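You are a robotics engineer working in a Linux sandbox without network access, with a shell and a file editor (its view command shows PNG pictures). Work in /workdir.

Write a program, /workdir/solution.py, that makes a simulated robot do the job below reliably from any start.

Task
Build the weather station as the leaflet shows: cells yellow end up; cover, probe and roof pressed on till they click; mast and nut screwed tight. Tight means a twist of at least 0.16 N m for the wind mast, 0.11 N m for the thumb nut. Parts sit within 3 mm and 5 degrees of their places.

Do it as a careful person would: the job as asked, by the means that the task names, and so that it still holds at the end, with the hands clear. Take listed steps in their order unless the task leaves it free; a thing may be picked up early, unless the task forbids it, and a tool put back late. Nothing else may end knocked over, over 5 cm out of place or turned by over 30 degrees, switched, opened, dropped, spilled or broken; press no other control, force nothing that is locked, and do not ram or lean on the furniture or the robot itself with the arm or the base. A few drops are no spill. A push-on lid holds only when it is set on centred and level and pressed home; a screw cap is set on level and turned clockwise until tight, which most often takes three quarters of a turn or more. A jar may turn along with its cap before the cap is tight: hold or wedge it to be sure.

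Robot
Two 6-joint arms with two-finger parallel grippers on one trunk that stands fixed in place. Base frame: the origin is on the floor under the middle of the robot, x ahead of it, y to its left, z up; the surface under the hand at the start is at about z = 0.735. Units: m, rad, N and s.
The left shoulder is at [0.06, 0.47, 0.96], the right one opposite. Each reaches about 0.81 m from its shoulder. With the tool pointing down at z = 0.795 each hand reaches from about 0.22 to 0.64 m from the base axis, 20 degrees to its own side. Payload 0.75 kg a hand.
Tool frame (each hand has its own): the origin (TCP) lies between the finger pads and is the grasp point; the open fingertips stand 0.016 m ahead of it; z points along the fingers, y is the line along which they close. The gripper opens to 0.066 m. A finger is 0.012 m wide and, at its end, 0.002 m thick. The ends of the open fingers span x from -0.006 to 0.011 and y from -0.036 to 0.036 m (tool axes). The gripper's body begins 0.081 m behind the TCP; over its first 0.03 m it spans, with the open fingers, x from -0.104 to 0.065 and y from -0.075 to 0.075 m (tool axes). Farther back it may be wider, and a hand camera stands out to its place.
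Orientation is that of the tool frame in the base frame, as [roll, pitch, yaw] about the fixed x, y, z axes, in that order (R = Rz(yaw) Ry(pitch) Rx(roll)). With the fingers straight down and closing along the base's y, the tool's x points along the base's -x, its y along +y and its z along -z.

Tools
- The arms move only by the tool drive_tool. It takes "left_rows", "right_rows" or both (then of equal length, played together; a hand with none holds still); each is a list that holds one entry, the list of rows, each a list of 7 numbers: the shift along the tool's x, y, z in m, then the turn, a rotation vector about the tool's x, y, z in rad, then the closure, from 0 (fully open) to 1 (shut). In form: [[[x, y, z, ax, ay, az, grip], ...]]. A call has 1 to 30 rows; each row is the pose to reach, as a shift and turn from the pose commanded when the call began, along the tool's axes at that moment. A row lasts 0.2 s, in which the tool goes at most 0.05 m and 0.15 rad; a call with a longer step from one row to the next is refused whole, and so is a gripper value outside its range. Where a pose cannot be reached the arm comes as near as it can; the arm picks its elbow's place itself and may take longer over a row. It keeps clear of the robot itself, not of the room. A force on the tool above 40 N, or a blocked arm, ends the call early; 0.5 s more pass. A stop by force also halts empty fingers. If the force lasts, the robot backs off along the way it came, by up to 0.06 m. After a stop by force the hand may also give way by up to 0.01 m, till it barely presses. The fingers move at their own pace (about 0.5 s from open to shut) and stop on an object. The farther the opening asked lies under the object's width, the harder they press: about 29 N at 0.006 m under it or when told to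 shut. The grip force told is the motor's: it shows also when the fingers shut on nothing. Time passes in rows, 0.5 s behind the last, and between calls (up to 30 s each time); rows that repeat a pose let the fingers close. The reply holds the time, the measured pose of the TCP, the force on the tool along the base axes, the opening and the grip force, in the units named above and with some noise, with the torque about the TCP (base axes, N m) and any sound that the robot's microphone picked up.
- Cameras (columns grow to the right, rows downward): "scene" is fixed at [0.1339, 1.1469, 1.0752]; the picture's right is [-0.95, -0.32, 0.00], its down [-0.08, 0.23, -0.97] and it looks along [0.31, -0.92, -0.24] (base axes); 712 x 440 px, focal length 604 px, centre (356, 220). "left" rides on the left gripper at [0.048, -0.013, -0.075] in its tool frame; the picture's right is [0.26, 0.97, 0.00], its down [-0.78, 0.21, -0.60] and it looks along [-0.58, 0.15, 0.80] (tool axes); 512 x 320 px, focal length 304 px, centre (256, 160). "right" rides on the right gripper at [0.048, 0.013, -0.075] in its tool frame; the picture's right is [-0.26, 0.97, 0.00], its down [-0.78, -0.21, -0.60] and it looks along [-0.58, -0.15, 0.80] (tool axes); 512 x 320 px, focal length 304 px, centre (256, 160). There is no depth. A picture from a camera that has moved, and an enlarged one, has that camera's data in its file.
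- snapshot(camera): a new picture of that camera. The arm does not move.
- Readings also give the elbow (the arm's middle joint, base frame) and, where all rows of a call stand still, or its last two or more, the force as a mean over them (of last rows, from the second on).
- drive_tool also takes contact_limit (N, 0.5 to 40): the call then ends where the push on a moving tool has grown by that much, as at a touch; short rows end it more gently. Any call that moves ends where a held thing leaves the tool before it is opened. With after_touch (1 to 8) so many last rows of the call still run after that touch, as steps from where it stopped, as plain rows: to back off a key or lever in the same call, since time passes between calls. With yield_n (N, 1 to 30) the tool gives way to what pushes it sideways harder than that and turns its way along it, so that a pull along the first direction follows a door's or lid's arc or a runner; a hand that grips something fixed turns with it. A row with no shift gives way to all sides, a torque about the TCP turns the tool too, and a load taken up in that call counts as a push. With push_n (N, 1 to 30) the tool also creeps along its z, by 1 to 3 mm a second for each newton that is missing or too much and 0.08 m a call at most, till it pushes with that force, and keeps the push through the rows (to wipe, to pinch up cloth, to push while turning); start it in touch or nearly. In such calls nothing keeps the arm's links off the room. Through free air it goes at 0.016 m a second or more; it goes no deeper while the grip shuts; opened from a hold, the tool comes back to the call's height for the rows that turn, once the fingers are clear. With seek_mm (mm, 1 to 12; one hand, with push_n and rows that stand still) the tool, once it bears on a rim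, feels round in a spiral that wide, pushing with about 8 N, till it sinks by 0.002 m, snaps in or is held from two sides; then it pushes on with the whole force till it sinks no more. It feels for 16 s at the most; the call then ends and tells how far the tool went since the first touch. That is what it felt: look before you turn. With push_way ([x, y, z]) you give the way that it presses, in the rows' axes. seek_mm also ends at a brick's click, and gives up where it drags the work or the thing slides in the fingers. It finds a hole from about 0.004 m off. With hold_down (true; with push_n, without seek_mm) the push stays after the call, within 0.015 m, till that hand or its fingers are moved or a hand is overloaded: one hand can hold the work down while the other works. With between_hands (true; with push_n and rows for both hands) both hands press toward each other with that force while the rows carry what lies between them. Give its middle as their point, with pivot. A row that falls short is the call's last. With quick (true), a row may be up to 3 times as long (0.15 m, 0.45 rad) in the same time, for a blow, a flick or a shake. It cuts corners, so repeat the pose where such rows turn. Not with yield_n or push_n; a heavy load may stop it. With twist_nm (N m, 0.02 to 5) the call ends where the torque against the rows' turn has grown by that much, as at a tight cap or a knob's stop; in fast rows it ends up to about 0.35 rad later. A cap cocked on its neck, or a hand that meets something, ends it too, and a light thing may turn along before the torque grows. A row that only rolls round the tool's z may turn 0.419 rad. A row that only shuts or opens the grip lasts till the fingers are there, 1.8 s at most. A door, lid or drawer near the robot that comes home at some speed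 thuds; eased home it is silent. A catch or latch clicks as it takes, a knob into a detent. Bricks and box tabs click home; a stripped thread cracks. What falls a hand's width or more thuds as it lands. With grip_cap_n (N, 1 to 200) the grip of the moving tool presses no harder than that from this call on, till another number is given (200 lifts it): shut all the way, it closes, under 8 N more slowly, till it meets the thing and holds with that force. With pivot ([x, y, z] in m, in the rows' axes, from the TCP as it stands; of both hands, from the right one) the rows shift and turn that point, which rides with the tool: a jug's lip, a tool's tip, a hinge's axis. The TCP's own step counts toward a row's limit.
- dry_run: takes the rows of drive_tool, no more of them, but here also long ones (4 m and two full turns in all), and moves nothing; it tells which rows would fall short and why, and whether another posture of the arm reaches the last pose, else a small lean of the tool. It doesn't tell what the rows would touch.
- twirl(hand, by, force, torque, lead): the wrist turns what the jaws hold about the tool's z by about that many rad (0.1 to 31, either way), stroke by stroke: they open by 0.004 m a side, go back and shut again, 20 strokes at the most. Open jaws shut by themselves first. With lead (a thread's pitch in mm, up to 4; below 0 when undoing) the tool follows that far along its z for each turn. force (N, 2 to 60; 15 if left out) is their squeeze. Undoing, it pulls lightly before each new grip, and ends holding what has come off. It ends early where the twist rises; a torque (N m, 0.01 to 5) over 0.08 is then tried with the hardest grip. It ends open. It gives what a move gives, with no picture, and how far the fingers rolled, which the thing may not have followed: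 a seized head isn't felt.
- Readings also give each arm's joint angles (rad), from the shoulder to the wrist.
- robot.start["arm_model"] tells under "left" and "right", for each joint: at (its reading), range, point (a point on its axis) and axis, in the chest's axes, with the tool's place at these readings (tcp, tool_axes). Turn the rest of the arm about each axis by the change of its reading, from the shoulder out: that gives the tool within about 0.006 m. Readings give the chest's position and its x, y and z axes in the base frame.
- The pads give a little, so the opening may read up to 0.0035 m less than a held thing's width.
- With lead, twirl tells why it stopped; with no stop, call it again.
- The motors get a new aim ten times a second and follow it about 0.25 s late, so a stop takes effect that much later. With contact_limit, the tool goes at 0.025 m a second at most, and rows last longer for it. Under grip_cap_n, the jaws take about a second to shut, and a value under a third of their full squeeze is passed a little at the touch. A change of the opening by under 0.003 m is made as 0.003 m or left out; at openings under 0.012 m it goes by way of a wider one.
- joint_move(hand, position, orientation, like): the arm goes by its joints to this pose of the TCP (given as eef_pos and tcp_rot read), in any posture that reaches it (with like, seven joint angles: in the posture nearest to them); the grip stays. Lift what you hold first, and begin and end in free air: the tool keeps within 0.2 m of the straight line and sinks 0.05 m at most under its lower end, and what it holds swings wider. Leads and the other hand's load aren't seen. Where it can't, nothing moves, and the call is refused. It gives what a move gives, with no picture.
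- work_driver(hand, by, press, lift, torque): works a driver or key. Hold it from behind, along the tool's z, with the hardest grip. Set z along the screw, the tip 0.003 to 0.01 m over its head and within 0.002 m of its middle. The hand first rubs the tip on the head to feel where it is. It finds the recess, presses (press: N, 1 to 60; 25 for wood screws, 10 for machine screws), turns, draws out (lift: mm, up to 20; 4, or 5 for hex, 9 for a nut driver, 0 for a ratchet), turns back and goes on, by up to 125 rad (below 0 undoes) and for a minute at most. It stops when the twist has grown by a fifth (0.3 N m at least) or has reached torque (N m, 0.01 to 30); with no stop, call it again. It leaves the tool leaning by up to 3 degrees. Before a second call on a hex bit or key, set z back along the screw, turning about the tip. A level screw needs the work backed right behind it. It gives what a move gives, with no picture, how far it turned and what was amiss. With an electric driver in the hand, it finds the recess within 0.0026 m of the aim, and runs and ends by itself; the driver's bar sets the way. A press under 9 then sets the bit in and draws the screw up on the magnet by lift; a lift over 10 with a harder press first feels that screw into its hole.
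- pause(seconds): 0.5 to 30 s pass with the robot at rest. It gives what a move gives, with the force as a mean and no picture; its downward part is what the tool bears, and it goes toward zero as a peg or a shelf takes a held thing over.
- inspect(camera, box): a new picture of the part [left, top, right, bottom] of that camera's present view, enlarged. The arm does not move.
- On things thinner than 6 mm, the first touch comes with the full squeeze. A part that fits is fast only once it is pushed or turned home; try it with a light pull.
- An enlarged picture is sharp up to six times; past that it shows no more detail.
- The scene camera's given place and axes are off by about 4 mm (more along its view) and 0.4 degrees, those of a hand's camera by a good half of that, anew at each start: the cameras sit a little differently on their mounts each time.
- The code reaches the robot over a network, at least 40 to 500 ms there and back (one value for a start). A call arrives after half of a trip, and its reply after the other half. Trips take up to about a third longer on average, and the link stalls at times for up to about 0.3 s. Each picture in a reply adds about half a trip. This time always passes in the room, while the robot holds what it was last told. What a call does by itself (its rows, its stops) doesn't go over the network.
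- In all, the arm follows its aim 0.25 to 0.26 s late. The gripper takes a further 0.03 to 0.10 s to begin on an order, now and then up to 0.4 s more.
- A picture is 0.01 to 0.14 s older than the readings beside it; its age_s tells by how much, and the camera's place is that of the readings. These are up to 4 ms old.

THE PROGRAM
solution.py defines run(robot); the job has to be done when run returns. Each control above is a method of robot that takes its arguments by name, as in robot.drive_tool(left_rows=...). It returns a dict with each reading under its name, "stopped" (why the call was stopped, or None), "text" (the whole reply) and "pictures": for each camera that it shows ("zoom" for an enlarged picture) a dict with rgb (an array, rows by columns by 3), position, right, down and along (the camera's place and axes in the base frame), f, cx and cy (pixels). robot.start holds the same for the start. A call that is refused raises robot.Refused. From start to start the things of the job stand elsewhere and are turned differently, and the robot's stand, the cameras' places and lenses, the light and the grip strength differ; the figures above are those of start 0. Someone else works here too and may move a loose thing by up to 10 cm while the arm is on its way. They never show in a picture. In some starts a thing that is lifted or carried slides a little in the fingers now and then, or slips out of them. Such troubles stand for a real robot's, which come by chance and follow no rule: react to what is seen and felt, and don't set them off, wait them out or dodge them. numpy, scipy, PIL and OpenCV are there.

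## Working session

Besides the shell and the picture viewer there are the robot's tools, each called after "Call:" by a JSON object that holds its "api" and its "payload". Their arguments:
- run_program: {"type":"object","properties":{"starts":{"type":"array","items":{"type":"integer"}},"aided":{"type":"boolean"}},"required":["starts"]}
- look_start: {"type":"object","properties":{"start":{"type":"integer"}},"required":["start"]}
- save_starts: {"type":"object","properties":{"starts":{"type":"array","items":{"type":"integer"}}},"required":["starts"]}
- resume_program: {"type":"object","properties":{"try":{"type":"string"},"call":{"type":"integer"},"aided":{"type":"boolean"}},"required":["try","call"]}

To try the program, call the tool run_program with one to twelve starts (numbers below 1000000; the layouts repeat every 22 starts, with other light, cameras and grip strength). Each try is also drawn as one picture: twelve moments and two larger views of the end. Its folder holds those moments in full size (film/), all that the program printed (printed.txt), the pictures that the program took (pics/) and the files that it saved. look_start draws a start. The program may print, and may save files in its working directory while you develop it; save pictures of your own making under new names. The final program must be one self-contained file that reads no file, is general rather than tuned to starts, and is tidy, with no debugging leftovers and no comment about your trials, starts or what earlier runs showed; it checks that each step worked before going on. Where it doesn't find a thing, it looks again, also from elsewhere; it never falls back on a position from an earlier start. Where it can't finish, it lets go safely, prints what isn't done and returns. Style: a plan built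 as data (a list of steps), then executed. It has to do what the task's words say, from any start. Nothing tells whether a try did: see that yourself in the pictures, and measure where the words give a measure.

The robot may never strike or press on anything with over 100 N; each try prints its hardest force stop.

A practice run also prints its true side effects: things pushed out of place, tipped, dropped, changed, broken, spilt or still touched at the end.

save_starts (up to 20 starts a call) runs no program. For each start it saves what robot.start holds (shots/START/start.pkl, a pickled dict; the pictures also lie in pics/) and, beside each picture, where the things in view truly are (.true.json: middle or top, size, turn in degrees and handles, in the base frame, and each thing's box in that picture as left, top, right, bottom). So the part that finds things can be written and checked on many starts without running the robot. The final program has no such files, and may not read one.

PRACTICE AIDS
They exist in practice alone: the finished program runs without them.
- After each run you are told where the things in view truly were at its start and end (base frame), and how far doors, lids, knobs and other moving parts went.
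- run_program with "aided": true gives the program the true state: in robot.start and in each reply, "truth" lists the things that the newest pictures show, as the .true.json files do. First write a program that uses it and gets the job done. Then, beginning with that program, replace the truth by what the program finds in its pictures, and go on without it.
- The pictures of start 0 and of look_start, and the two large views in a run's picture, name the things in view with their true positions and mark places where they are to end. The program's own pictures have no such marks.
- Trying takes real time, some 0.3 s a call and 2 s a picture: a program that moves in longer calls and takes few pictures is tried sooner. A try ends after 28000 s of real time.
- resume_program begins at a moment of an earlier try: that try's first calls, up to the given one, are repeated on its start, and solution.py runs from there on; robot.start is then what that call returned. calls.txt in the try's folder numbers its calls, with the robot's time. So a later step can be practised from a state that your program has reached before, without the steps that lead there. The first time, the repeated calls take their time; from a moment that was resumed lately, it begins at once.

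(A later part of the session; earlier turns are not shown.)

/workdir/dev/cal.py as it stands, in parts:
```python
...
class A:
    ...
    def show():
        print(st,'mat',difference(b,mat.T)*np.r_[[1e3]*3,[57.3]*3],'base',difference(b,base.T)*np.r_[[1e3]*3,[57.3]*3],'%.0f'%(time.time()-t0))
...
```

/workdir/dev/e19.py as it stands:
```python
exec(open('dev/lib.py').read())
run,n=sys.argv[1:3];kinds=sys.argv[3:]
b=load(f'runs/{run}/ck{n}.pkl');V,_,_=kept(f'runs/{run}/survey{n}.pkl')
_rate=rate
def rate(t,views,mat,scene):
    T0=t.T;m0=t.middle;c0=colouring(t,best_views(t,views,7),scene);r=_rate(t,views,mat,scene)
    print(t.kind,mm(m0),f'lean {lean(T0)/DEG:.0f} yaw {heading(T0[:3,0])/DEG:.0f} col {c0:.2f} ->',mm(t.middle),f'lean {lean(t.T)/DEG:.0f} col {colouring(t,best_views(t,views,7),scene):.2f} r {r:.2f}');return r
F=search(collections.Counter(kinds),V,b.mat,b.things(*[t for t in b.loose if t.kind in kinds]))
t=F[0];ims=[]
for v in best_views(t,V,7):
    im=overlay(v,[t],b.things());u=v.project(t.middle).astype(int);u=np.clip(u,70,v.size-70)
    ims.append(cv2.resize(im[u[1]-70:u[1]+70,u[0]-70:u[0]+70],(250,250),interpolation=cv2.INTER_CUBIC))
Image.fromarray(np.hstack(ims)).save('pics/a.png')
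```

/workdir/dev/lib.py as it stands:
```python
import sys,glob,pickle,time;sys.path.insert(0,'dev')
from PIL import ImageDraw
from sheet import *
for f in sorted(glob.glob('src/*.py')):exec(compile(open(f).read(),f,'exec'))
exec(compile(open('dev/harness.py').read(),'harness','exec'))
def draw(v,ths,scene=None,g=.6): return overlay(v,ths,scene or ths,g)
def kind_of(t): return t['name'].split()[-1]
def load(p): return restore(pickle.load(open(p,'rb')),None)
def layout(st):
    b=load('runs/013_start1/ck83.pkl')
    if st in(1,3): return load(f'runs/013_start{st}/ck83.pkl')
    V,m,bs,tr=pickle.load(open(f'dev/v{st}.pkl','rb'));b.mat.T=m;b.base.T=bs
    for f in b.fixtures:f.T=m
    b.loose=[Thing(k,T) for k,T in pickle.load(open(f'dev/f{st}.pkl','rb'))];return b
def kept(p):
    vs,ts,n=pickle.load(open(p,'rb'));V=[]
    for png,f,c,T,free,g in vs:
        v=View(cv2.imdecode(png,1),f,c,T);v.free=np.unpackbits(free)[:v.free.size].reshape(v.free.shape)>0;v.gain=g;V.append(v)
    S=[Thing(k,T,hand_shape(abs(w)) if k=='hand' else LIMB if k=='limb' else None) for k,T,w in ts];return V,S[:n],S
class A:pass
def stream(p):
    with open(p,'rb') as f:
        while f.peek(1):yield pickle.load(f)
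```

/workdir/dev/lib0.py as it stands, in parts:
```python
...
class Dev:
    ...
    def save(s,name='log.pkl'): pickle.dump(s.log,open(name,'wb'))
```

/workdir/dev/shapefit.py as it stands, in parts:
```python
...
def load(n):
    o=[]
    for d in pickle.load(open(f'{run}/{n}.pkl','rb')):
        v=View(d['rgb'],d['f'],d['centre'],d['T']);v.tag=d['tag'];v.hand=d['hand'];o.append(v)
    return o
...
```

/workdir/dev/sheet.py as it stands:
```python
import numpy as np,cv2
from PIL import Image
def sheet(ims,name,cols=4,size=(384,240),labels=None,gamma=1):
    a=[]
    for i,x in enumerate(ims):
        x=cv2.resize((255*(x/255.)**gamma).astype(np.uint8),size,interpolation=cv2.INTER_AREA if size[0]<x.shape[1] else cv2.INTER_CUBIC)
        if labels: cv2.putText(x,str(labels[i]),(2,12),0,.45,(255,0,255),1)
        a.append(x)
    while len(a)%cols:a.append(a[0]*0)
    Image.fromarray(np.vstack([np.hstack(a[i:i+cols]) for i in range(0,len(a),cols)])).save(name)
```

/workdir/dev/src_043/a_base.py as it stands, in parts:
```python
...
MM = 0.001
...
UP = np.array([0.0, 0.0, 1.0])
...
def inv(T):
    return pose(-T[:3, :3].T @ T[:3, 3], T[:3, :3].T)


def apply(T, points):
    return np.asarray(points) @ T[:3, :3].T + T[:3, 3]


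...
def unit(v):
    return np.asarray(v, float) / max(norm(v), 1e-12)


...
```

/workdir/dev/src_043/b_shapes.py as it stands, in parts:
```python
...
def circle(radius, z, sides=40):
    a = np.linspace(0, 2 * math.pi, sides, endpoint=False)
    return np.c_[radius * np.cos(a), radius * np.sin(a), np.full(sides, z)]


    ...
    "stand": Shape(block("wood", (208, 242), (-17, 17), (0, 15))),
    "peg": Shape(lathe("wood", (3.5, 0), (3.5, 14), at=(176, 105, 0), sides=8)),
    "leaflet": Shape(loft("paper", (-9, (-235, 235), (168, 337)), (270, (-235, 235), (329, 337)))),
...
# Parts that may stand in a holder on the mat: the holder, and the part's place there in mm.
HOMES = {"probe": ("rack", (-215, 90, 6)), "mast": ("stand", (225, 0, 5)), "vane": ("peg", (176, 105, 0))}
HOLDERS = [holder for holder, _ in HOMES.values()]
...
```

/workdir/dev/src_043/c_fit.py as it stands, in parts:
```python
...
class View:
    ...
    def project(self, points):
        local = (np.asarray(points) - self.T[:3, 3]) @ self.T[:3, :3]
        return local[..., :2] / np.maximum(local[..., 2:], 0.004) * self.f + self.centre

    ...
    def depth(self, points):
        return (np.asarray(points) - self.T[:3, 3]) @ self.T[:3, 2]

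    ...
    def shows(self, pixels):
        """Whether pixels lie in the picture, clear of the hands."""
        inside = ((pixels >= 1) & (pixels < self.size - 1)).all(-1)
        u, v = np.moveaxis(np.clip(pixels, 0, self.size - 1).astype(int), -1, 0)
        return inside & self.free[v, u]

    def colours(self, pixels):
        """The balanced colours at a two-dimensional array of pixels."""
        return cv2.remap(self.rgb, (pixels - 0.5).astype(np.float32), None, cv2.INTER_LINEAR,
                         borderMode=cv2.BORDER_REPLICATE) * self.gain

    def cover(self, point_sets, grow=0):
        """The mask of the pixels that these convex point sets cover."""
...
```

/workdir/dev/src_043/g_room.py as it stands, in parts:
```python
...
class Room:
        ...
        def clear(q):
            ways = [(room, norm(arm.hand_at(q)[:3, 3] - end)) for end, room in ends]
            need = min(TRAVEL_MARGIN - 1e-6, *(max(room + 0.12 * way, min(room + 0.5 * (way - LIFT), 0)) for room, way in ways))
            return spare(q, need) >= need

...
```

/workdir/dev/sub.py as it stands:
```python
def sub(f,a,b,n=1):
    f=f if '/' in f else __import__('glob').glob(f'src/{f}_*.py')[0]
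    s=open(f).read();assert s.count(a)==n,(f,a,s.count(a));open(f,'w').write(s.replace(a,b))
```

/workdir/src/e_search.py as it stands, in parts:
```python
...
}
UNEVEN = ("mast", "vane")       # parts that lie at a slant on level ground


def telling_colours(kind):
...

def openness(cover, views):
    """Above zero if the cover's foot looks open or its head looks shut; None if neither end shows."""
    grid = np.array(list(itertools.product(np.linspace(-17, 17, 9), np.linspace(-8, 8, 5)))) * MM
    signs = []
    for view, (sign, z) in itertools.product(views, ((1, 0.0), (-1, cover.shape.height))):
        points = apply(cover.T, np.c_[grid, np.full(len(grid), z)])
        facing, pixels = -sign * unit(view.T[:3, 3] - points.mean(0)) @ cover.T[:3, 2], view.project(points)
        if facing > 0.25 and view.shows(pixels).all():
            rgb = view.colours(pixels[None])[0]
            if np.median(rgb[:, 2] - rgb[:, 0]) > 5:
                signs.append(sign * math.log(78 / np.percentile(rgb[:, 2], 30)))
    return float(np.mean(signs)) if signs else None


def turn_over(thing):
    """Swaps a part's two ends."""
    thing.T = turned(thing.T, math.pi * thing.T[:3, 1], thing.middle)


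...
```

```bash
cd /workdir && export OMP_NUM_THREADS=1 OPENBLAS_NUM_THREADS=1 && ls dev/v*.pkl && (python3 dev/det.py 0 1 2 7 > /tmp/d1.txt 2>&1 & python3 dev/det.py 11 14 16 18 > /tmp/d2.txt 2>&1; wait; cat /tmp/d1.txt /tmp/d2.txt); for a in "043_start60 1137" "043_start60 1319" "043_start48 1096"; do python3 dev/e19.py $a vane | tail -9; echo; done
```

```text
dev/v0.pkl
dev/v1.pkl
dev/v11.pkl
dev/v14.pkl
dev/v16.pkl
dev/v18.pkl
dev/v2.pkl
dev/v7.pkl
0 16 12s missing [] 
  probe:0.92  | mast:0.70  | louvre:0.79  | cover:0.75 [ 1  2 -4] | louvre:0.74  | ring:0.69 (36, 40) | cell:0.55  | cell:0.50 
1 16 12s missing [] 
  probe:0.90  | mast:0.70  | cover:0.84  | ring:0.57  | cell:0.37  | cell:0.36 
2 16 14s missing [] 
  probe:0.84  | mast:0.58  | roof:0.83  | cover:0.69 [ 0 -1  3] | ring:0.59 [-1 -1  3](24, 0) | rotor:0.53  | cell:0.45  | cell:0.30 
7 16 12s missing [] 
  probe:0.88  | mast:0.68  | cover:0.86  | louvre:0.77  | rotor:0.58  | cell:0.44  | cell:0.43 
11 16 15s missing [] 
  probe:0.78  | mast:0.55  | roof:0.83  | cover:0.77  | funnel:0.42 [-2  0  2] | cell:0.38  | cell:0.26 
14 16 13s missing [] 
  probe:0.91  | mast:0.67  | cover:0.85  | cell:0.55  | cell:0.41 
16 16 14s missing [] 
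  probe:0.87  | mast:0.63 [-2  1  3] | roof:0.83  | cover:0.66  | ring:0.56 [-2  1  3](6, 0) | cell:0.52  | cell:0.52  | rotor:0.44 
18 16 11s missing [] 
  probe:0.93  | mast:0.62  | roof:0.93  | cover:0.90  | tube:0.75  | ring:0.57 (5, 0) | nut:0.50  | cell:0.49  | cell:0.42 
vane [ 696.2 -164.9  763.9] lean 0 yaw -90 col 0.68 -> [ 695.7 -159.2  765. ] lean 2 col 0.68 r 0.48
vane [ 696.3 -175.2  763.9] lean 0 yaw 90 col 0.87 -> [ 696.  -169.4  764.8] lean 1 col 0.97 r 0.88

vane [ 696.3 -165.   763.9] lean 0 yaw -90 col 0.59 -> [ 695.5 -159.4  764.8] lean 3 col 0.65 r 0.42
vane [ 696.4 -175.3  763.9] lean 0 yaw 90 col 0.88 -> [ 696.1 -169.5  764.6] lean 1 col 0.97 r 0.87

vane [386.  126.  763.5] lean 0 yaw -158 col 0.30 -> [387.5 122.  765.8] lean 6 col 0.32 r 0.04
vane [374.  114.  748.9] lean 80 yaw -22 col 0.45 -> [373.5 111.8 749.5] lean 77 col 0.45 r 0.09
vane [386.  147.  757.9] lean 80 yaw 165 col 0.26 -> [387.7 140.6 756.7] lean 78 col 0.30 r 0.03
vane [377.  150.  748.9] lean 80 yaw 180 col 0.21 -> [378.2 147.7 745.4] lean 75 col 0.23 r 0.01
vane [371.  144.  754.5] lean 0 yaw -105 col 0.24 -> [374.7 149.6 756.8] lean 2 col 0.27 r 0.04
vane [368.  144.  748.9] lean 80 yaw -30 col 0.39 -> [373.3 143.5 750. ] lean 72 col 0.54 r 0.21
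vane [386.  150.  757.9] lean 80 yaw -75 col 0.28 -> [388.5 149.5 755.6] lean 80 col 0.27 r 0.03
vane [386.  141.  763.5] lean 0 yaw 142 col 0.27 -> [386.2 136.9 762.4] lean 6 col 0.29 r 0.04
vane [377.  144.  757.9] lean 80 yaw 38 col 0.27 -> [375.2 139.8 758.7] lean 85 col 0.35 r 0.06
```

```bash
cd /workdir && export OMP_NUM_THREADS=1 OPENBLAS_NUM_THREADS=1 && sed -i 's/at=(176, 105, 0)/at=(171, 105, 0)/; s/("peg", (176, 105, 0))/("peg", (171, 105, 0))/' src/b_shapes.py && python3 dev/e19.py 043_start48 1096 vane; grep -n "vane" runs/043_start48/log.txt | cut -c1-220 | head -20; python3 - <<'E'
import glob,json
for f in sorted(glob.glob('/workdir/shots/4/pics/*scene*.true.json'))[:25]:
    d=json.load(open(f))
    L=d if isinstance(d,list) else d.get('things',d)
    print([t for t in L if 'vane' in t['name']])
E
```

```text
vane [ 644.6 -114.8  763.7] lean 0 yaw -90 col 0.02 -> [ 644.6 -114.8  763.7] lean 0 col 0.02 r 0.00
vane [ 644.5 -125.1  763.7] lean 0 yaw 90 col 0.02 -> [ 644.5 -125.1  763.7] lean 0 col 0.02 r 0.00
vane [311.  153.  754.5] lean 0 yaw -22 col 0.36 -> [311.1 152.2 756.6] lean 4 col 0.39 r 0.20
vane [308.  153.  748.9] lean 80 yaw 52 col 0.28 -> [308.3 155.9 747.7] lean 87 col 0.28 r 0.05
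vane [323.  159.  748.9] lean 80 yaw -75 col 0.34 -> [321.1 157.2 746. ] lean 93 col 0.33 r 0.08
vane [308.  153.  748.9] lean 80 yaw -60 col 0.32 -> [308.5 151.9 752.7] lean 72 col 0.32 r 0.07
vane [320.  150.  754.5] lean 0 yaw 158 col 0.68 -> [320.9 148.8 757.4] lean 3 col 0.76 r 0.63
vane [326.  150.  748.9] lean 80 yaw 112 col 0.30 -> [323.4 151.6 749.6] lean 80 col 0.30 r 0.07
vane [377.  120.  757.9] lean 80 yaw -22 col 0.46 -> [377.4 119.9 757.7] lean 82 col 0.50 r 0.11
vane [383.  132.  757.9] lean 80 yaw -150 col 0.29 -> [382.5 134.3 758.1] lean 86 col 0.29 r 0.04
vane [389.  129.  757.9] lean 80 yaw -98 col 0.37 -> [390.2 126.7 757.2] lean 85 col 0.38 r 0.07
vane [377.  126.  763.5] lean 0 yaw -22 col 0.46 -> [377.  128.8 762.7] lean 11 col 0.58 r 0.19
vane [377.  117.  757.9] lean 80 yaw 105 col 0.33 -> [374.2 118.3 758.5] lean 71 col 0.34 r 0.07
vane [386.  126.  763.5] lean 0 yaw -158 col 0.30 -> [387.5 122.  765.8] lean 6 col 0.32 r 0.04
vane [374.  114.  748.9] lean 80 yaw -22 col 0.45 -> [373.5 111.8 749.5] lean 77 col 0.45 r 0.09
vane [386.  147.  757.9] lean 80 yaw 165 col 0.26 -> [387.7 140.6 756.7] lean 78 col 0.30 r 0.03
vane [377.  150.  748.9] lean 80 yaw 180 col 0.21 -> [378.2 147.7 745.4] lean 75 col 0.23 r 0.01
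vane [371.  144.  754.5] lean 0 yaw -105 col 0.24 -> [374.7 149.6 756.8] lean 2 col 0.27 r 0.04
vane [368.  144.  748.9] lean 80 yaw -30 col 0.39 -> [373.3 143.5 750. ] lean 72 col 0.54 r 0.21
vane [386.  150.  757.9] lean 80 yaw -75 col 0.28 -> [388.5 149.5 755.6] lean 80 col 0.27 r 0.03
vane [386.  141.  763.5] lean 0 yaw 142 col 0.27 -> [386.2 136.9 762.4] lean 6 col 0.29 r 0.04
vane [377.  144.  757.9] lean 80 yaw 38 col 0.27 -> [375.2 139.8 758.7] lean 85 col 0.35 r 0.06
5:examine vane (0.8560606060606061, 113) 0.82 [-0.3 -0.3 -0.2]mm [ 0.2 -0.1  0.2]deg [641.2  71.1 764.5] 0.21
6:shut in vane inf 3.32 temp socket
21:examine vane (0.8661417322834646, 110) 0.78 [-0.1 -0.4 -0. ]mm [-0.1 -0.3  0.1]deg [640.8  71.2 764.4] 0.06
22:shut in vane inf 1.75 None
23:aside vane left Style(tilt=0.6981317007977318, roll=0, span=22, low=14, azimuth=None, along=None, endwise=False) 1.75 [0.32 0.15 0.74]
470:stock 7 {} [('vane', np.float64(0.21))]
706:#### step 14 vane
707:examine vane (0.891156462585034, 131) 0.76 [-0.5 -0.3  0.1]mm [-0.4 -0.4 -0.2]deg [320.4 148.2 757.3] 3.60
783:check vane 0.66 [-0.4  0.1  0.2] 0.34
784:== checkpoint 1697 done vane real=5093 cpu=243 sim=3892
[{'name': 'wind vane', 'centre': [0.641, 0.072, 0.764], 'size': [0.164, 0.022, 0.04], 'yaw': 86.0, 'tilt': 0, 'foot_top_z': [0.744, 0.784], 'box': [365, 219, 396, 244]}]
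```

View /workdir/pics/a.png

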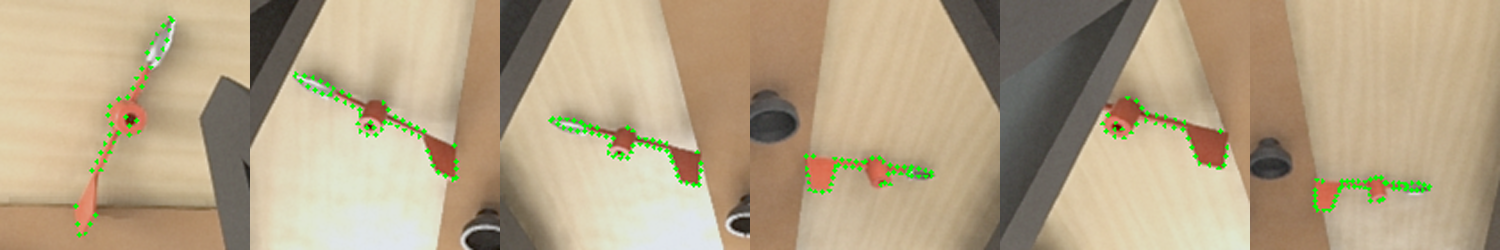

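```bash
cd /workdir && export OMP_NUM_THREADS=1 OPENBLAS_NUM_THREADS=1 && cat > dev/e24.py <<'E'
exec(open('dev/lib.py').read())
rows=[]
def crop(v,t,z=None):
    c=v.project(t.middle);r=int(0.05*v.f/v.depth(t.middle));im=np.clip(v.rgb*v.gain,0,255).astype(np.uint8)
    return cv2.resize(cv2.getRectSubPix(im,(2*r,2*r),(float(c[0]),float(c[1]))),(300,300),interpolation=cv2.INTER_AREA)
ims=[]
for f in sorted(glob.glob('runs/043*62/o*look_tube.pkl'))+sorted(glob.glob('runs/043*62/o*pre_tube.pkl'))[:2]+sorted(glob.glob('runs/043*62/o*done_tube.pkl'))+sorted(glob.glob('runs/043*6[013]/o*done_tube.pkl')):
    V,ths,S=kept(f);print(f,len(V));ims+=[crop(v,ths[0]) for v in V]
ims+=[ims[0]*0]*(-len(ims)%5)
Image.fromarray(np.vstack([np.hstack(ims[i:i+5]) for i in range(0,len(ims),5)])).save('pics/a.png')
E
python3 dev/e24.py; grep -n "tube" runs/043_start62/log.txt | cut -c1-200 | head
```

```text
runs/043_start62/o0584_look_tube.pkl 2
runs/043_start62/o0587_pre_tube.pkl 1
runs/043_start62/o0624_done_tube.pkl 2
runs/043_start60/o0676_done_tube.pkl 2
runs/043_start61/o1340_done_tube.pkl 2
runs/043_start63/o0588_done_tube.pkl 2
332:#### step 9 tube
333:examine tube (0.9308176100628931, 148) 0.88 [-0.5  0.1 -0.7]mm [-1.3 -0.5  0.3]deg [352. -19. 752.] 89.97
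360:check tube 0.95 [-0.4 -0.2 -0.1] 0.80
361:== checkpoint 624 done tube real=2096 cpu=103 sim=1452
```

View /workdir/pics/a.png

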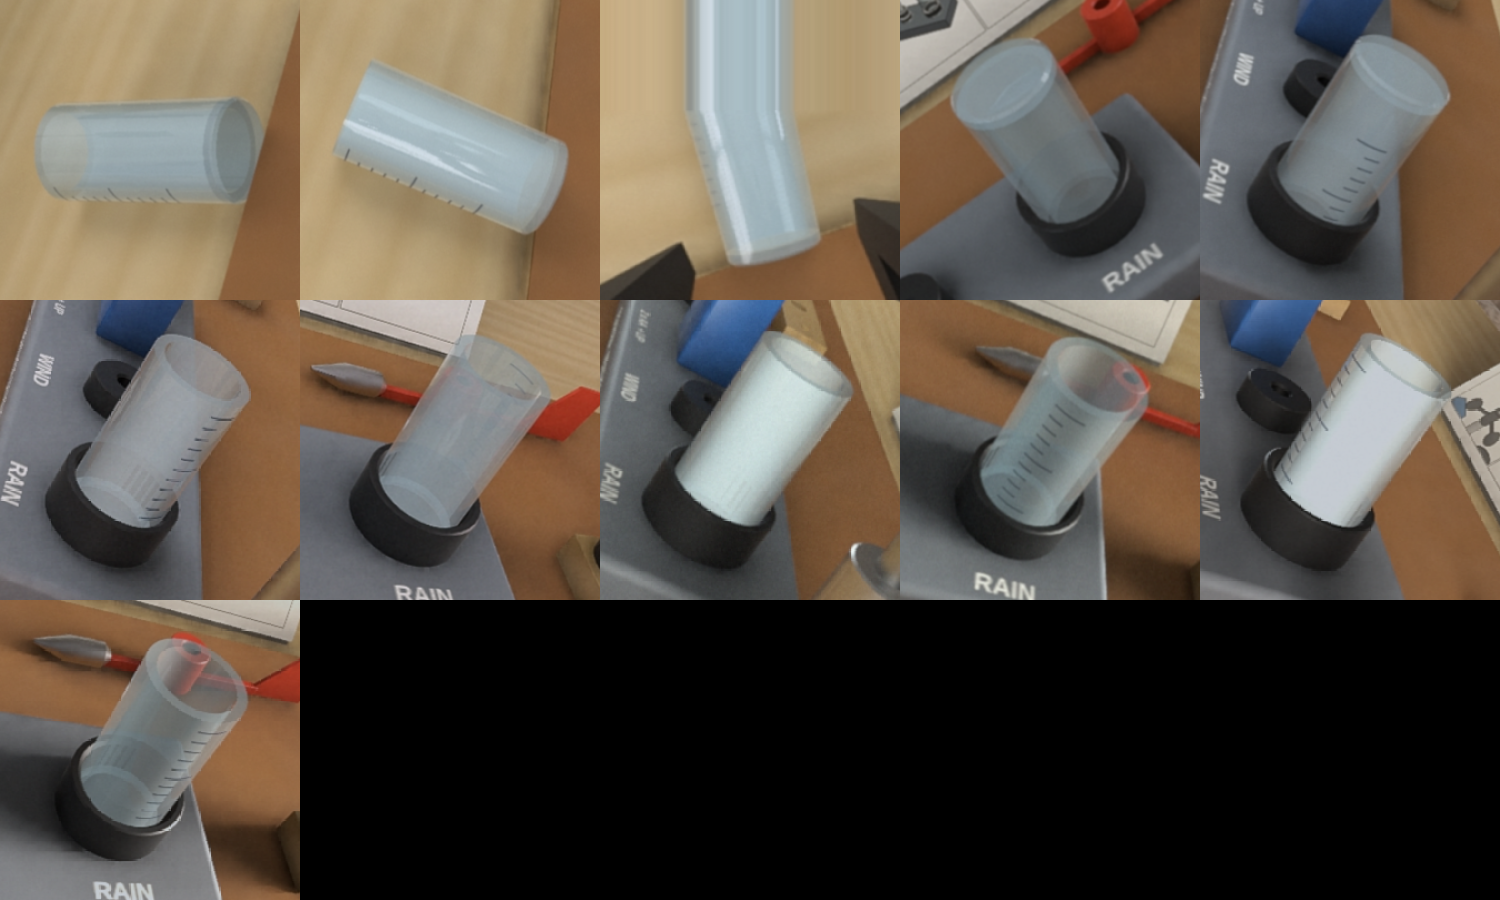

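```bash
cd /workdir && export OMP_NUM_THREADS=1 OPENBLAS_NUM_THREADS=1 && cat > dev/e25.py <<'E'
exec(open('dev/lib.py').read())
zs=np.arange(0,70.01,.25)
def unwrap(v,t):
    P=np.array([circle(17*MM,z*MM,72) for z in zs]);px=v.project(apply(t.T,P))
    L=np.log(v.colours(px).mean(-1)+6)
    return (ndimage.grey_closing(L,(9,1))-L)*v.shows(px)
ims=[]
for f in sorted(glob.glob('runs/043*62/o*look_tube.pkl'))+sorted(glob.glob('runs/043*62/o*done_tube.pkl'))+sorted(glob.glob('runs/043*6[013]/o*done_tube.pkl'))+sorted(glob.glob('runs/043*6[013]/o*look_tube.pkl')):
    V,ths,S=kept(f)
    for v in V:
        U=unwrap(v,ths[0]);ims.append(np.pad(cv2.resize(np.clip(U*900,0,255).astype(np.uint8)[::-1],(144,420)),3,constant_values=255))
        S=ndimage.uniform_filter1d(U,5,axis=1,mode='wrap');a=S[20:-12].sum(0).argmax();p=S[:,a]
        print(f[5:],f'{v.f/v.depth(ths[0].middle)/1000:.1f}px/mm',zs[(p==ndimage.maximum_filter1d(p,9))&(p>.08)])
Image.fromarray(np.vstack([np.hstack(ims[i:i+8]) for i in range(0,16,8)])).save('pics/a.png')
E
python3 dev/e25.py
```

```text
043_start62/o0584_look_tube.pkl 3.1px/mm []
043_start62/o0584_look_tube.pkl 3.1px/mm [ 4.75  9.5  14.25 18.75 23.5  28.5  33.   37.75 42.5  47.25 52.75]
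043_start62/o0624_done_tube.pkl 2.7px/mm [14.]
043_start62/o0624_done_tube.pkl 2.7px/mm [18.25 22.75 27.5  32.   36.5  41.25 45.75 50.25]
043_start60/o0676_done_tube.pkl 2.7px/mm [ 0.    2.    3.75  5.5   7.    8.75 10.25 12.25 13.5  16.   18.75 20.25 22.25 25.75 28.5  29.75 31.25 33.75 35.   36.25 38.75 41.25 43.5  45.   46.25 48.25 49.75 52.5  54.75 56.   70.  ]
043_start60/o0676_done_tube.pkl 2.7px/mm []
043_start61/o1340_done_tube.pkl 2.7px/mm [0.]
043_start61/o1340_done_tube.pkl 2.7px/mm [20.   24.5  29.   33.5  37.75 42.25 47.   51.5  55.75 60.25 64.75]
043_start63/o0588_done_tube.pkl 2.7px/mm [22.5  24.   25.25 28.75 30.   34.   37.   39.75 45.75 50.25 54.25 56.   59.25 61.   70.  ]
043_start63/o0588_done_tube.pkl 2.7px/mm [19.25 23.75 28.5  33.   37.5  42.   46.5  51.   55.5  60.25 64.5 ]
043_start60/o0630_look_tube.pkl 3.1px/mm []
043_start60/o0630_look_tube.pkl 3.1px/mm [45.5 59.5]
043_start61/o1303_look_tube.pkl 3.1px/mm []
043_start61/o1303_look_tube.pkl 3.1px/mm []
043_start63/o0548_look_tube.pkl 3.1px/mm [ 1.    6.25  8.25 20.5  26.25 27.5  29.25 31.25 33.   34.75 36.5  39.5  41.25 43.   46.5  48.25 50.  ]
043_start63/o0548_look_tube.pkl 3.1px/mm [ 0.   19.75 24.25 28.75 33.5  38.   42.25 47.   51.5  56.   60.5  65.   70.  ]
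```

View /workdir/pics/a.png

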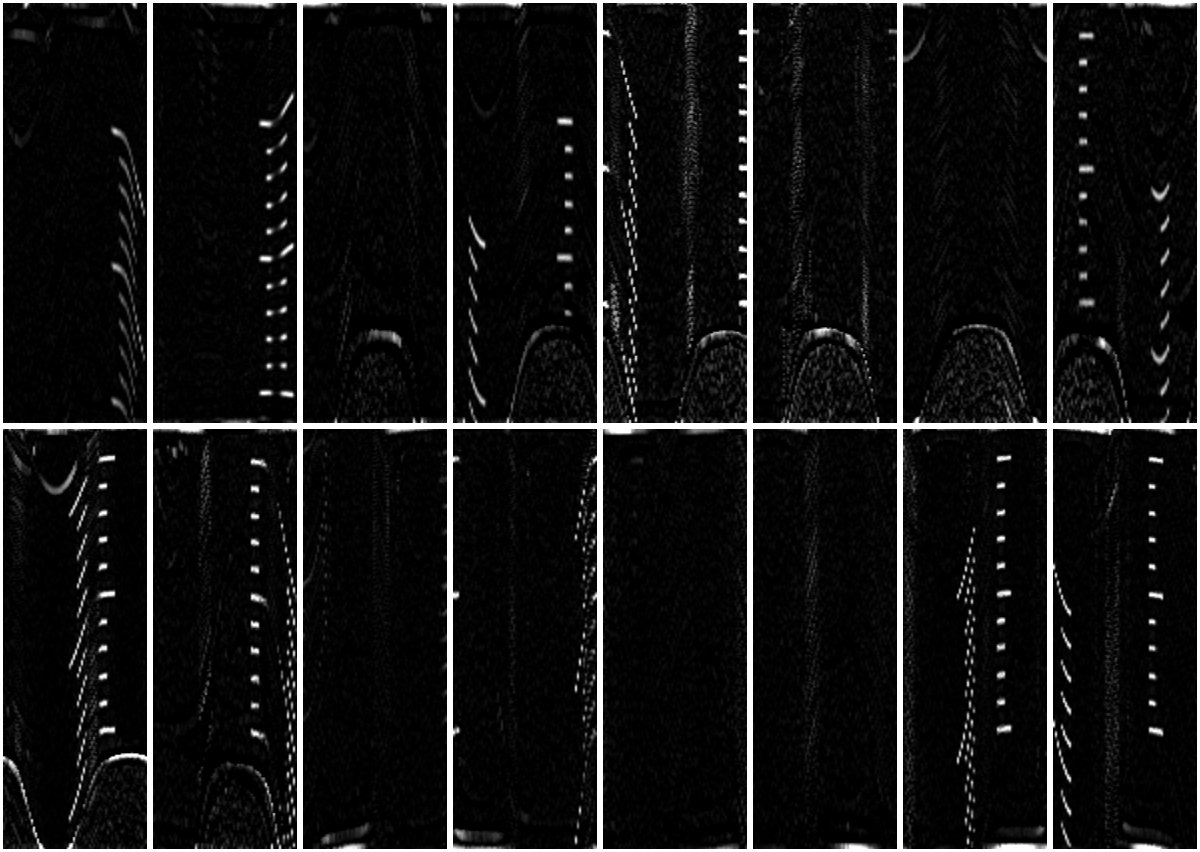

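```bash
cd /workdir && export OMP_NUM_THREADS=1 OPENBLAS_NUM_THREADS=1 && python3 - <<'E'
exec(open('dev/sub.py').read())
s=open('src/e_search.py').read()
a=s.index('def openness(');b=s.index('def turn_over(')
s=s[:a]+'''def cover_sense(cover, view):
    """Above zero if the cover's rim stands out from its inside at the foot and not at the head; zero if no end shows."""
    ways, half = circle(1, 0, 48), cover.shape.points.max(0)
    ways /= np.abs(ways).max(1, keepdims=True)
    for sign, end in ((1, 0 * UP), (-1, half * UP)):
        pixels = view.project(apply(cover.T, np.array([end + ways * (half - inset * MM) for inset in (1.8, 5.5)])))
        if sign * unit(apply(cover.T, end) - view.eye) @ cover.T[:3, 2] > 0.35 and view.shows(pixels).all():
            rim, inside = np.log(view.colours(pixels)[..., 2] + 6.0).mean(1)
            return sign * (rim - inside - 0.08)
    return 0.0


def tube_sense(tube, view):
    """Above zero if the tube's scale runs up to its head, below zero if it stops short; zero if it does not show."""
    phases, round_it = np.arange(-0.5, 10.5, 1 / 16), circle(17 * MM, 0, 72)
    near = round_it[round_it @ unit(apply(inv(tube.T), view.eye) * [1, 1, 0]) > 3 * MM]
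    pixels = view.project(apply(tube.T, near + (SCALE_START + SCALE_PITCH * phases)[:, None, None] * UP))
    light = np.log(view.colours(pixels).mean(-1) + 6.0)
    dark = ndimage.uniform_filter1d(ndimage.black_tophat(light, (9, 1)), 3, axis=1) * view.shows(pixels).all(0)
    marks = (dark * np.exp(2j * math.pi * phases)[:, None]).reshape(11, 16, -1).mean(1)
    marks = (marks * np.exp(-1j * np.angle(marks[:7].sum(0)))).real
    middle, head = max(zip(np.median(marks[:7], 0), np.median(marks[8:], 0)))
    note("  scale", middle * 100, head * 100)
    return head - 0.3 * middle if middle > 0.008 else 0.0


def back_to_front(thing, views):
    """Whether a part that looks alike from both ends shows by its details that the ends have been mixed up."""
    sense = {"cover": cover_sense, "tube": tube_sense}.get(thing.kind)
    return bool(sense) and sum(sense(thing, view) for view in views) < 0


'''+s[b:]
s=s.replace('''UNEVEN = ("mast", "vane")       # parts that lie at a slant on level ground
''','''UNEVEN = ("mast", "vane")       # parts that lie at a slant on level ground
SCALE_START, SCALE_PITCH = 19.3 * MM, 4.52 * MM     # the eleven marks on the tube
''')
open('src/e_search.py','w').write(s)
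E
cat > dev/e26.py <<'E'
exec(open('dev/lib.py').read())
N=[]
def note(*a):N.append(a[1:])
for tag in('look','done','hover'):
  print('\n',tag)
  for f in sorted(glob.glob(f'runs/0[34]*/o*{tag}_tube.pkl')):
    V,ths,S=kept(f);t=ths[0];N.clear();a=back_to_front(t,V);n=list(N);turn_over(t);N.clear();b=back_to_front(t,V)
    print(f[5:16],'WRONG'*a,'' if b or a else '(flip unseen)',' '.join(f'{m:.1f}/{h:.1f}' for m,h in n),'|',' '.join(f'{m:.1f}/{h:.1f}' for m,h in N))
for tag in('look',):
  for f in sorted(glob.glob(f'runs/0[34]*/o*{tag}_cover.pkl')):
    V,ths,S=kept(f);print(f[5:16],[round(float(cover_sense(ths[0],v)),2) for v in V],end='; ')
E
python3 dev/e26.py
```

```text
 lookTraceback (most recent call last):
  File "/workdir/dev/e26.py", line 8, in <module>
    print(f[5:16],'WRONG'*a,'' if b or a else '(flip unseen)',' '.join(f'{m:.1f}/{h:.1f}' for m,h in n),'|',' '.join(f'{m:.1f}/{h:.1f}' for m,h in N))
                  ~~~~~~~^~
TypeError: can't multiply sequence by non-int of type 'numpy.bool'
```

```bash
cd /workdir && export OMP_NUM_THREADS=1 OPENBLAS_NUM_THREADS=1 && sed -i "s/'WRONG'\*a/'WRONG'*int(a)/; s/(flip unseen)/U/" dev/e26.py && python3 dev/e26.py
```

```text
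 look
039_start22   4.4/4.5 5.1/5.0 | 4.7/-0.0 5.3/-0.0
039_start23   5.7/5.7 5.4/5.6 | 5.5/-0.0 5.3/-0.1
039_start23   5.3/5.5 5.9/5.7 | 5.4/-0.1 5.8/-0.0
039_start24   6.3/6.3 3.7/3.5 | 6.3/-0.1 2.2/0.1
039_start25  U 0.2/-0.0 0.2/0.2 | 0.1/-0.1 0.2/0.0
039_start26  U 0.1/-0.0 0.1/0.2 | 0.1/-0.0 0.1/0.1
039_start27   1.4/1.3 0.2/-0.0 | 1.6/0.4 0.2/0.0
039_start28   7.8/7.5 0.4/-0.4 | 7.9/-0.0 0.4/0.1
039_start29  U 0.1/-0.0 0.3/-0.1 | 0.1/0.0 0.3/0.0
039_start30   5.1/4.7 0.2/0.1 | 5.0/0.0 0.1/-0.2
039_start32  U 0.3/-0.0 0.1/-0.1 | 0.3/-0.1 0.1/0.0
039_start33   0.1/0.0 4.6/4.6 | 0.1/-0.0 4.6/-0.1
040_start0/   6.4/6.4 5.7/6.1 | 6.3/-0.1 5.9/0.1
040_start12  U 0.1/-0.0 0.2/0.1 | 0.1/-0.0 0.3/0.1
040_start15   2.8/3.9 0.1/0.3 | 3.2/-0.1 0.1/0.1
040_start16  U 0.1/0.0 0.2/0.3 | 0.1/0.1 0.4/0.1
040_start2/   4.3/4.3 4.8/4.6 | 4.5/-0.3 4.8/-0.1
043_start48  U 0.2/-0.1 0.2/-0.5 | 0.1/-0.1 0.2/0.2
043_start48  U 0.2/-0.0 0.2/-0.0 | 0.2/0.0 0.2/0.1
043_start48  U 0.1/0.0 0.4/0.1 | 0.1/0.1 0.4/0.2
043_start49  U 0.4/0.1 0.2/0.0 | 0.5/0.2 0.1/0.0
043_start52   6.4/5.9 0.3/0.1 | 6.1/0.1 0.2/0.1
043_start53   5.8/5.7 5.8/5.6 | 5.8/-0.0 5.9/-0.0
043_start57   0.2/-0.1 4.2/4.0 | 0.2/0.0 4.1/-0.0
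043_start58   0.1/0.1 0.5/0.7 | 0.1/-0.1 1.1/0.2
043_start59   9.0/7.4 0.2/0.2 | 9.1/-0.2 0.2/0.0
043_start60   0.1/-0.5 1.7/2.5 | 0.1/-0.1 2.3/0.1
043_start61  U 0.2/-0.3 0.3/0.1 | 0.1/0.1 0.1/0.1
043_start62 WRONG  2.7/0.1 3.7/-0.1 | 2.3/1.6 3.8/3.2
043_start63   4.5/4.5 4.7/4.5 | 4.7/-0.0 4.8/0.0

 done
039_start22   3.7/4.1 5.1/4.5 | 3.8/-0.1 5.1/-0.4
039_start23  U 0.1/0.0 0.4/0.1 | 0.2/-0.0 0.2/0.3
039_start24  U 0.1/-0.1 0.5/0.3 | 0.1/-0.0 0.2/-0.2
039_start25   1.6/1.8 0.3/0.8 | 1.6/0.2 0.4/-0.0
039_start26   1.5/2.1 0.1/-0.1 | 1.6/-0.2 0.1/-0.0
039_start27   0.3/0.1 5.9/5.7 | 0.3/1.0 6.0/-0.4
039_start28   0.7/0.3 7.7/7.1 | 0.4/-0.0 7.3/0.1
039_start29   6.6/6.3 0.3/0.0 | 6.7/0.2 0.1/0.1
039_start30  U 0.1/-0.1 0.1/-0.0 | 0.2/0.0 0.2/0.5
039_start32   6.0/5.5 7.0/6.3 | 6.0/-0.1 7.0/-0.8
039_start33  U 0.2/0.1 0.1/0.0 | 0.2/0.0 0.1/-0.1
040_start0/   0.2/-0.5 6.0/6.4 | 0.2/0.4 6.3/-0.0
040_start12   0.2/-0.1 7.0/6.4 | 0.2/1.8 7.1/0.1
040_start15   5.5/5.2 0.1/0.1 | 5.4/0.2 0.1/0.1
040_start16   4.6/5.2 0.2/0.1 | 5.0/-0.0 0.2/1.3
040_start2/  U 0.2/0.4 0.1/-0.1 | 0.2/-0.0 0.1/-0.0
043_start48   3.6/3.6 0.2/-0.1 | 4.1/-0.2 0.1/0.8
043_start49   1.2/2.5 6.8/6.5 | 1.1/-0.6 6.9/0.4
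043_start52  U 0.4/-0.3 0.2/0.0 | 0.2/0.4 0.2/-0.1
043_start53   6.4/6.0 0.3/0.2 | 6.3/-0.2 0.2/0.2
043_start57   1.5/2.3 4.2/4.2 | 1.0/-0.1 4.2/-0.3
043_start58   0.8/0.6 4.8/4.3 | 0.8/0.2 4.7/-0.2
043_start59   6.8/6.4 0.2/0.1 | 6.7/-0.1 0.2/0.3
043_start60   6.7/6.6 0.2/-0.1 | 6.7/0.1 0.2/0.2
043_start61   0.1/0.0 4.1/4.2 | 0.2/0.4 4.1/0.0
043_start62 WRONG  0.2/-0.1 4.4/-0.0 | 0.1/-0.0 4.4/0.0
043_start63   5.6/4.9 5.2/4.7 | 5.5/-0.4 5.2/-0.5

 hover
039_start22   0.3/0.2 5.3/5.1 4.3/4.6 | 0.2/0.3 5.4/-0.0 0.8/-0.0
039_start23  U 0.2/0.0 0.2/0.1 0.2/0.0 | 0.1/-0.2 0.2/-0.0 0.0/0.0
039_start24   6.8/6.3 6.6/6.5 0.1/0.1 | 6.7/0.2 6.7/0.0 0.0/0.0
039_start25   8.4/8.4 1.7/-0.0 0.2/-0.1 | 8.7/0.1 1.6/-0.4 0.0/0.0
039_start26  U 0.2/-0.0 0.2/0.0 0.1/-0.0 | 0.2/-0.0 0.3/-0.0 0.0/-0.0
039_start27   6.4/1.1 6.8/4.4 0.3/0.2 | 6.0/-0.1 6.2/0.1 0.7/0.4
039_start28   0.2/-0.5 5.8/5.6 7.6/8.2 | 0.2/0.1 5.7/0.0 0.1/-0.0
039_start29   0.2/0.0 3.8/4.1 5.8/4.5 | 0.2/-0.1 4.0/0.4 1.7/-0.0
039_start29   0.1/0.0 0.3/0.4 6.3/6.1 | 0.3/0.0 0.3/0.1 4.0/-0.0
039_start30  U 0.6/-0.2 0.5/-0.6 0.1/-0.0 | 0.5/0.1 0.5/0.1 0.1/-0.1
039_start32   0.1/-0.3 6.0/5.7 2.4/2.6 | 0.3/-0.1 6.0/-0.1 0.0/0.0
039_start33   5.5/4.9 0.2/0.3 0.1/0.1 | 6.4/0.0 0.2/0.0 0.1/-0.0
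040_start0/  U 0.3/0.0 0.3/0.1 0.1/-0.1 | 0.3/0.0 0.2/-0.1 0.1/0.0
040_start12  U 0.3/0.1 0.1/0.2 0.1/-0.2 | 0.2/0.1 0.2/-0.0 0.1/-0.0
040_start15  U 0.2/0.1 0.3/0.0 0.1/0.1 | 0.2/0.0 0.4/0.0 0.0/0.0
040_start16  U 0.2/0.4 0.2/-0.1 0.1/-0.1 | 0.1/-0.1 0.2/-0.0 0.0/0.0
040_start2/  U 0.1/0.0 0.2/0.4 0.1/0.0 | 0.2/-0.1 0.2/0.0 0.0/0.0
043_start48  U 0.2/-0.1 0.3/-0.1 0.1/0.1 | 0.1/0.3 0.2/-0.0 0.1/-0.2
043_start49   0.4/0.1 0.2/0.3 0.2/-0.3 | 0.3/0.0 0.2/-0.3 1.5/0.1
043_start52  U 0.2/-0.1 0.4/-0.2 0.1/0.3 | 0.6/-0.2 0.5/-0.0 0.0/0.0
043_start53  U 0.3/-0.0 0.4/0.2 0.2/-0.0 | 0.2/-0.2 0.4/0.1 0.0/0.0
043_start57   5.4/-0.0 6.3/6.0 0.1/-0.1 | 5.3/-0.2 6.3/-0.0 0.0/0.0
043_start58  U 0.2/0.6 0.3/-0.4 0.1/0.0 | 0.2/-0.2 0.4/0.1 0.2/0.0
043_start59  U 0.1/0.1 0.3/-0.4 0.0/0.0 | 0.2/0.2 0.4/0.2 0.0/0.0
043_start60  U 0.2/-0.8 0.2/0.1 0.1/-0.2 | 0.2/0.2 0.2/0.1 0.0/0.0
043_start61 WRONG  3.9/-0.2 4.9/0.5 0.2/0.1 | 3.9/-0.2 4.7/-0.1 0.1/0.0
043_start62  U 0.4/-0.4 0.4/0.1 0.3/-0.0 | 0.4/-0.2 0.6/-0.2 0.0/0.0
043_start63   4.3/-0.3 5.5/5.3 4.9/4.6 | 2.9/0.0 5.6/-0.1 1.4/-0.0
039_start22 [-0.08, 0.0]; 039_start23 [0.48, 0.0]; 039_start23 [0.11, 0.1]; 039_start24 [0.45, 0.0]; 039_start24 [0.54, 0.09]; 039_start25 [-0.08, 0.0]; 039_start26 [-0.12, 0.0]; 039_start27 [0.13, 0.0]; 039_start28 [0.6, 0.0]; 039_start28 [0.46, 0.0]; 039_start29 [-0.63, 0.0]; 039_start30 [0.91, 0.0]; 039_start31 [-0.11, 0.0]; 039_start32 [-0.07, 0.0]; 039_start32 [0.75, 0.0]; 039_start33 [0.74, 0.0]; 039_start33 [-0.01, 0.0]; 039_start33 [0.47, 0.0]; 043_start48 [-0.06, 0.0]; 043_start48 [-0.45, 0.0]; 043_start49 [-0.1, 0.0]; 043_start52 [0.98, 0.0]; 043_start53 [-0.08, 0.0]; 043_start56 [0.36, 0.0]; 043_start56 [0.38, 0.0]; 043_start56 [0.42, 0.0]; 043_start56 [0.38, 0.0]; 043_start56 [0.4, 0.0]; 043_start56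 [0.3, 0.0]; 043_start56 [0.44, 0.0]; 043_start56 [0.29, 0.0]; 043_start56 [0.31, 0.0]; 043_start57 [-0.16, 0.0]; 043_start58 [0.7, 0.0]; 043_start58 [0.66, 0.61]; 043_start59 [0.74, 0.0]; 043_start60 [-0.09, 0.0]; 043_start60 [0.11, 0.06]; 043_start61 [-0.1, 0.0]; 043_start61 [-0.6, 0.0]; 043_start61 [0.12, 0.11]; 043_start61 [-0.05, 0.0]; 043_start61 [-0.08, 0.0]; 043_start62 [-0.1, 0.0]; 043_start63 [0.41, 0.0]; 
```

```bash
cd /workdir && python3 - <<'E'
import glob,re,numpy as np
P=[];L=[]
for f in sorted(glob.glob('runs/039*/log.txt')+glob.glob('runs/04*/log.txt')):
    st='';ls=open(f).read().split('\n')
    for i,l in enumerate(ls):
        if l.startswith('examine'):k=l.split()[1]
        if l.startswith('####'):st=l.split()[-1]
        m=re.match(r'pre \(([\d.]+), (\d+)\) ([\d.]+)',l)
        if m:P.append((float(m[3]),round(float(m[1]),2),int(m[2]),k,f[5:16],ls[i+1][:40] if 'TROUBLE' in ls[i+1] else ''))
        m=re.match(r'lowered (\w+) (\w+) \[(.*)\]',l)
        if m:
            v=np.array(m[3].split(),float);L.append((round(np.hypot(*v[:2]),1),m[1],v[2],st,f[5:16]))
for p in sorted(P)[:22]:print(p)
print(len(P),len(L))
for l in sorted(L)[::-1][:14]:print(l)
E
```

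```text
(0.0, 0.0, 0, 'cover', '039_start33', 'TROUBLE cover the cover is not where it ')
(0.0, 0.0, 0, 'louvre', '039_start27', 'TROUBLE louvre the louvre is not where i')
(0.0, 0.0, 0, 'louvre', '039_start29', 'TROUBLE louvre the louvre is not where i')
(0.0, 0.0, 0, 'ring', '039_start30', 'TROUBLE ring the ring is not where it wa')
(0.0, 0.0, 0, 'roof', '042_start35', 'TROUBLE roof the roof is not where it wa')
(0.0, 0.03, 2, 'funnel', '043_start53', 'TROUBLE funnel the funnel is not where i')
(0.1, 0.16, 9, 'tube', '043_start48', 'TROUBLE tube the tube is not where it wa')
(0.18, 0.23, 13, 'tube', '043_start48', 'TROUBLE tube the tube is not where it wa')
(0.19, 0.64, 39, 'cell', '039_start22', 'TROUBLE cell the cell is not where it wa')
(0.23, 0.45, 23, 'mast', '039_start27', '')
(0.24, 0.28, 25, 'roof', '043_start61', '')
(0.24, 0.63, 38, 'cell', '039_start22', '')
(0.26, 0.33, 26, 'funnel', '043_start62', '')
(0.26, 0.67, 43, 'cell', '039_start24', '')
(0.26, 0.89, 31, 'mast', '040_start15', '')
(0.27, 0.38, 25, 'funnel', '039_start25', '')
(0.27, 0.64, 64, 'ring', '039_start30', '')
(0.29, 0.37, 25, 'funnel', '043_start62', '')
(0.3, 0.39, 27, 'funnel', '043_start62', '')
(0.31, 0.4, 27, 'funnel', '043_start62', '')
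(0.31, 0.41, 29, 'funnel', '040_start0/', '')
(0.32, 0.59, 43, 'cell', '039_start31', '')
558 505
(np.float64(9.5), 'True', np.float64(-9.6), 'cover', '039_start33')
(np.float64(7.7), 'True', np.float64(43.3), 'cover', '043_start48')
(np.float64(7.1), 'True', np.float64(-0.7), 'roof', '043_start58')
(np.float64(6.2), 'True', np.float64(-5.4), 'cover', '043_start58')
(np.float64(6.2), 'False', np.float64(74.1), 'rotor', '039_start29')
(np.float64(5.7), 'False', np.float64(73.8), 'rotor', '039_start29')
(np.float64(5.1), 'True', np.float64(3.4), 'rotor', '039_start22')
(np.float64(5.1), 'True', np.float64(0.4), 'probe', '041_start30')
(np.float64(5.0), 'True', np.float64(-0.2), 'probe', '043_start60')
(np.float64(4.7), 'True', np.float64(63.2), 'rotor', '039_start29')
(np.float64(4.6), 'True', np.float64(0.5), 'probe', '043_start49')
(np.float64(4.5), 'False', np.float64(72.5), 'rotor', '039_start22')
(np.float64(4.4), 'True', np.float64(31.5), 'cover', '039_start30')
(np.float64(4.2), 'False', np.float64(73.3), 'rotor', '039_start29')
```

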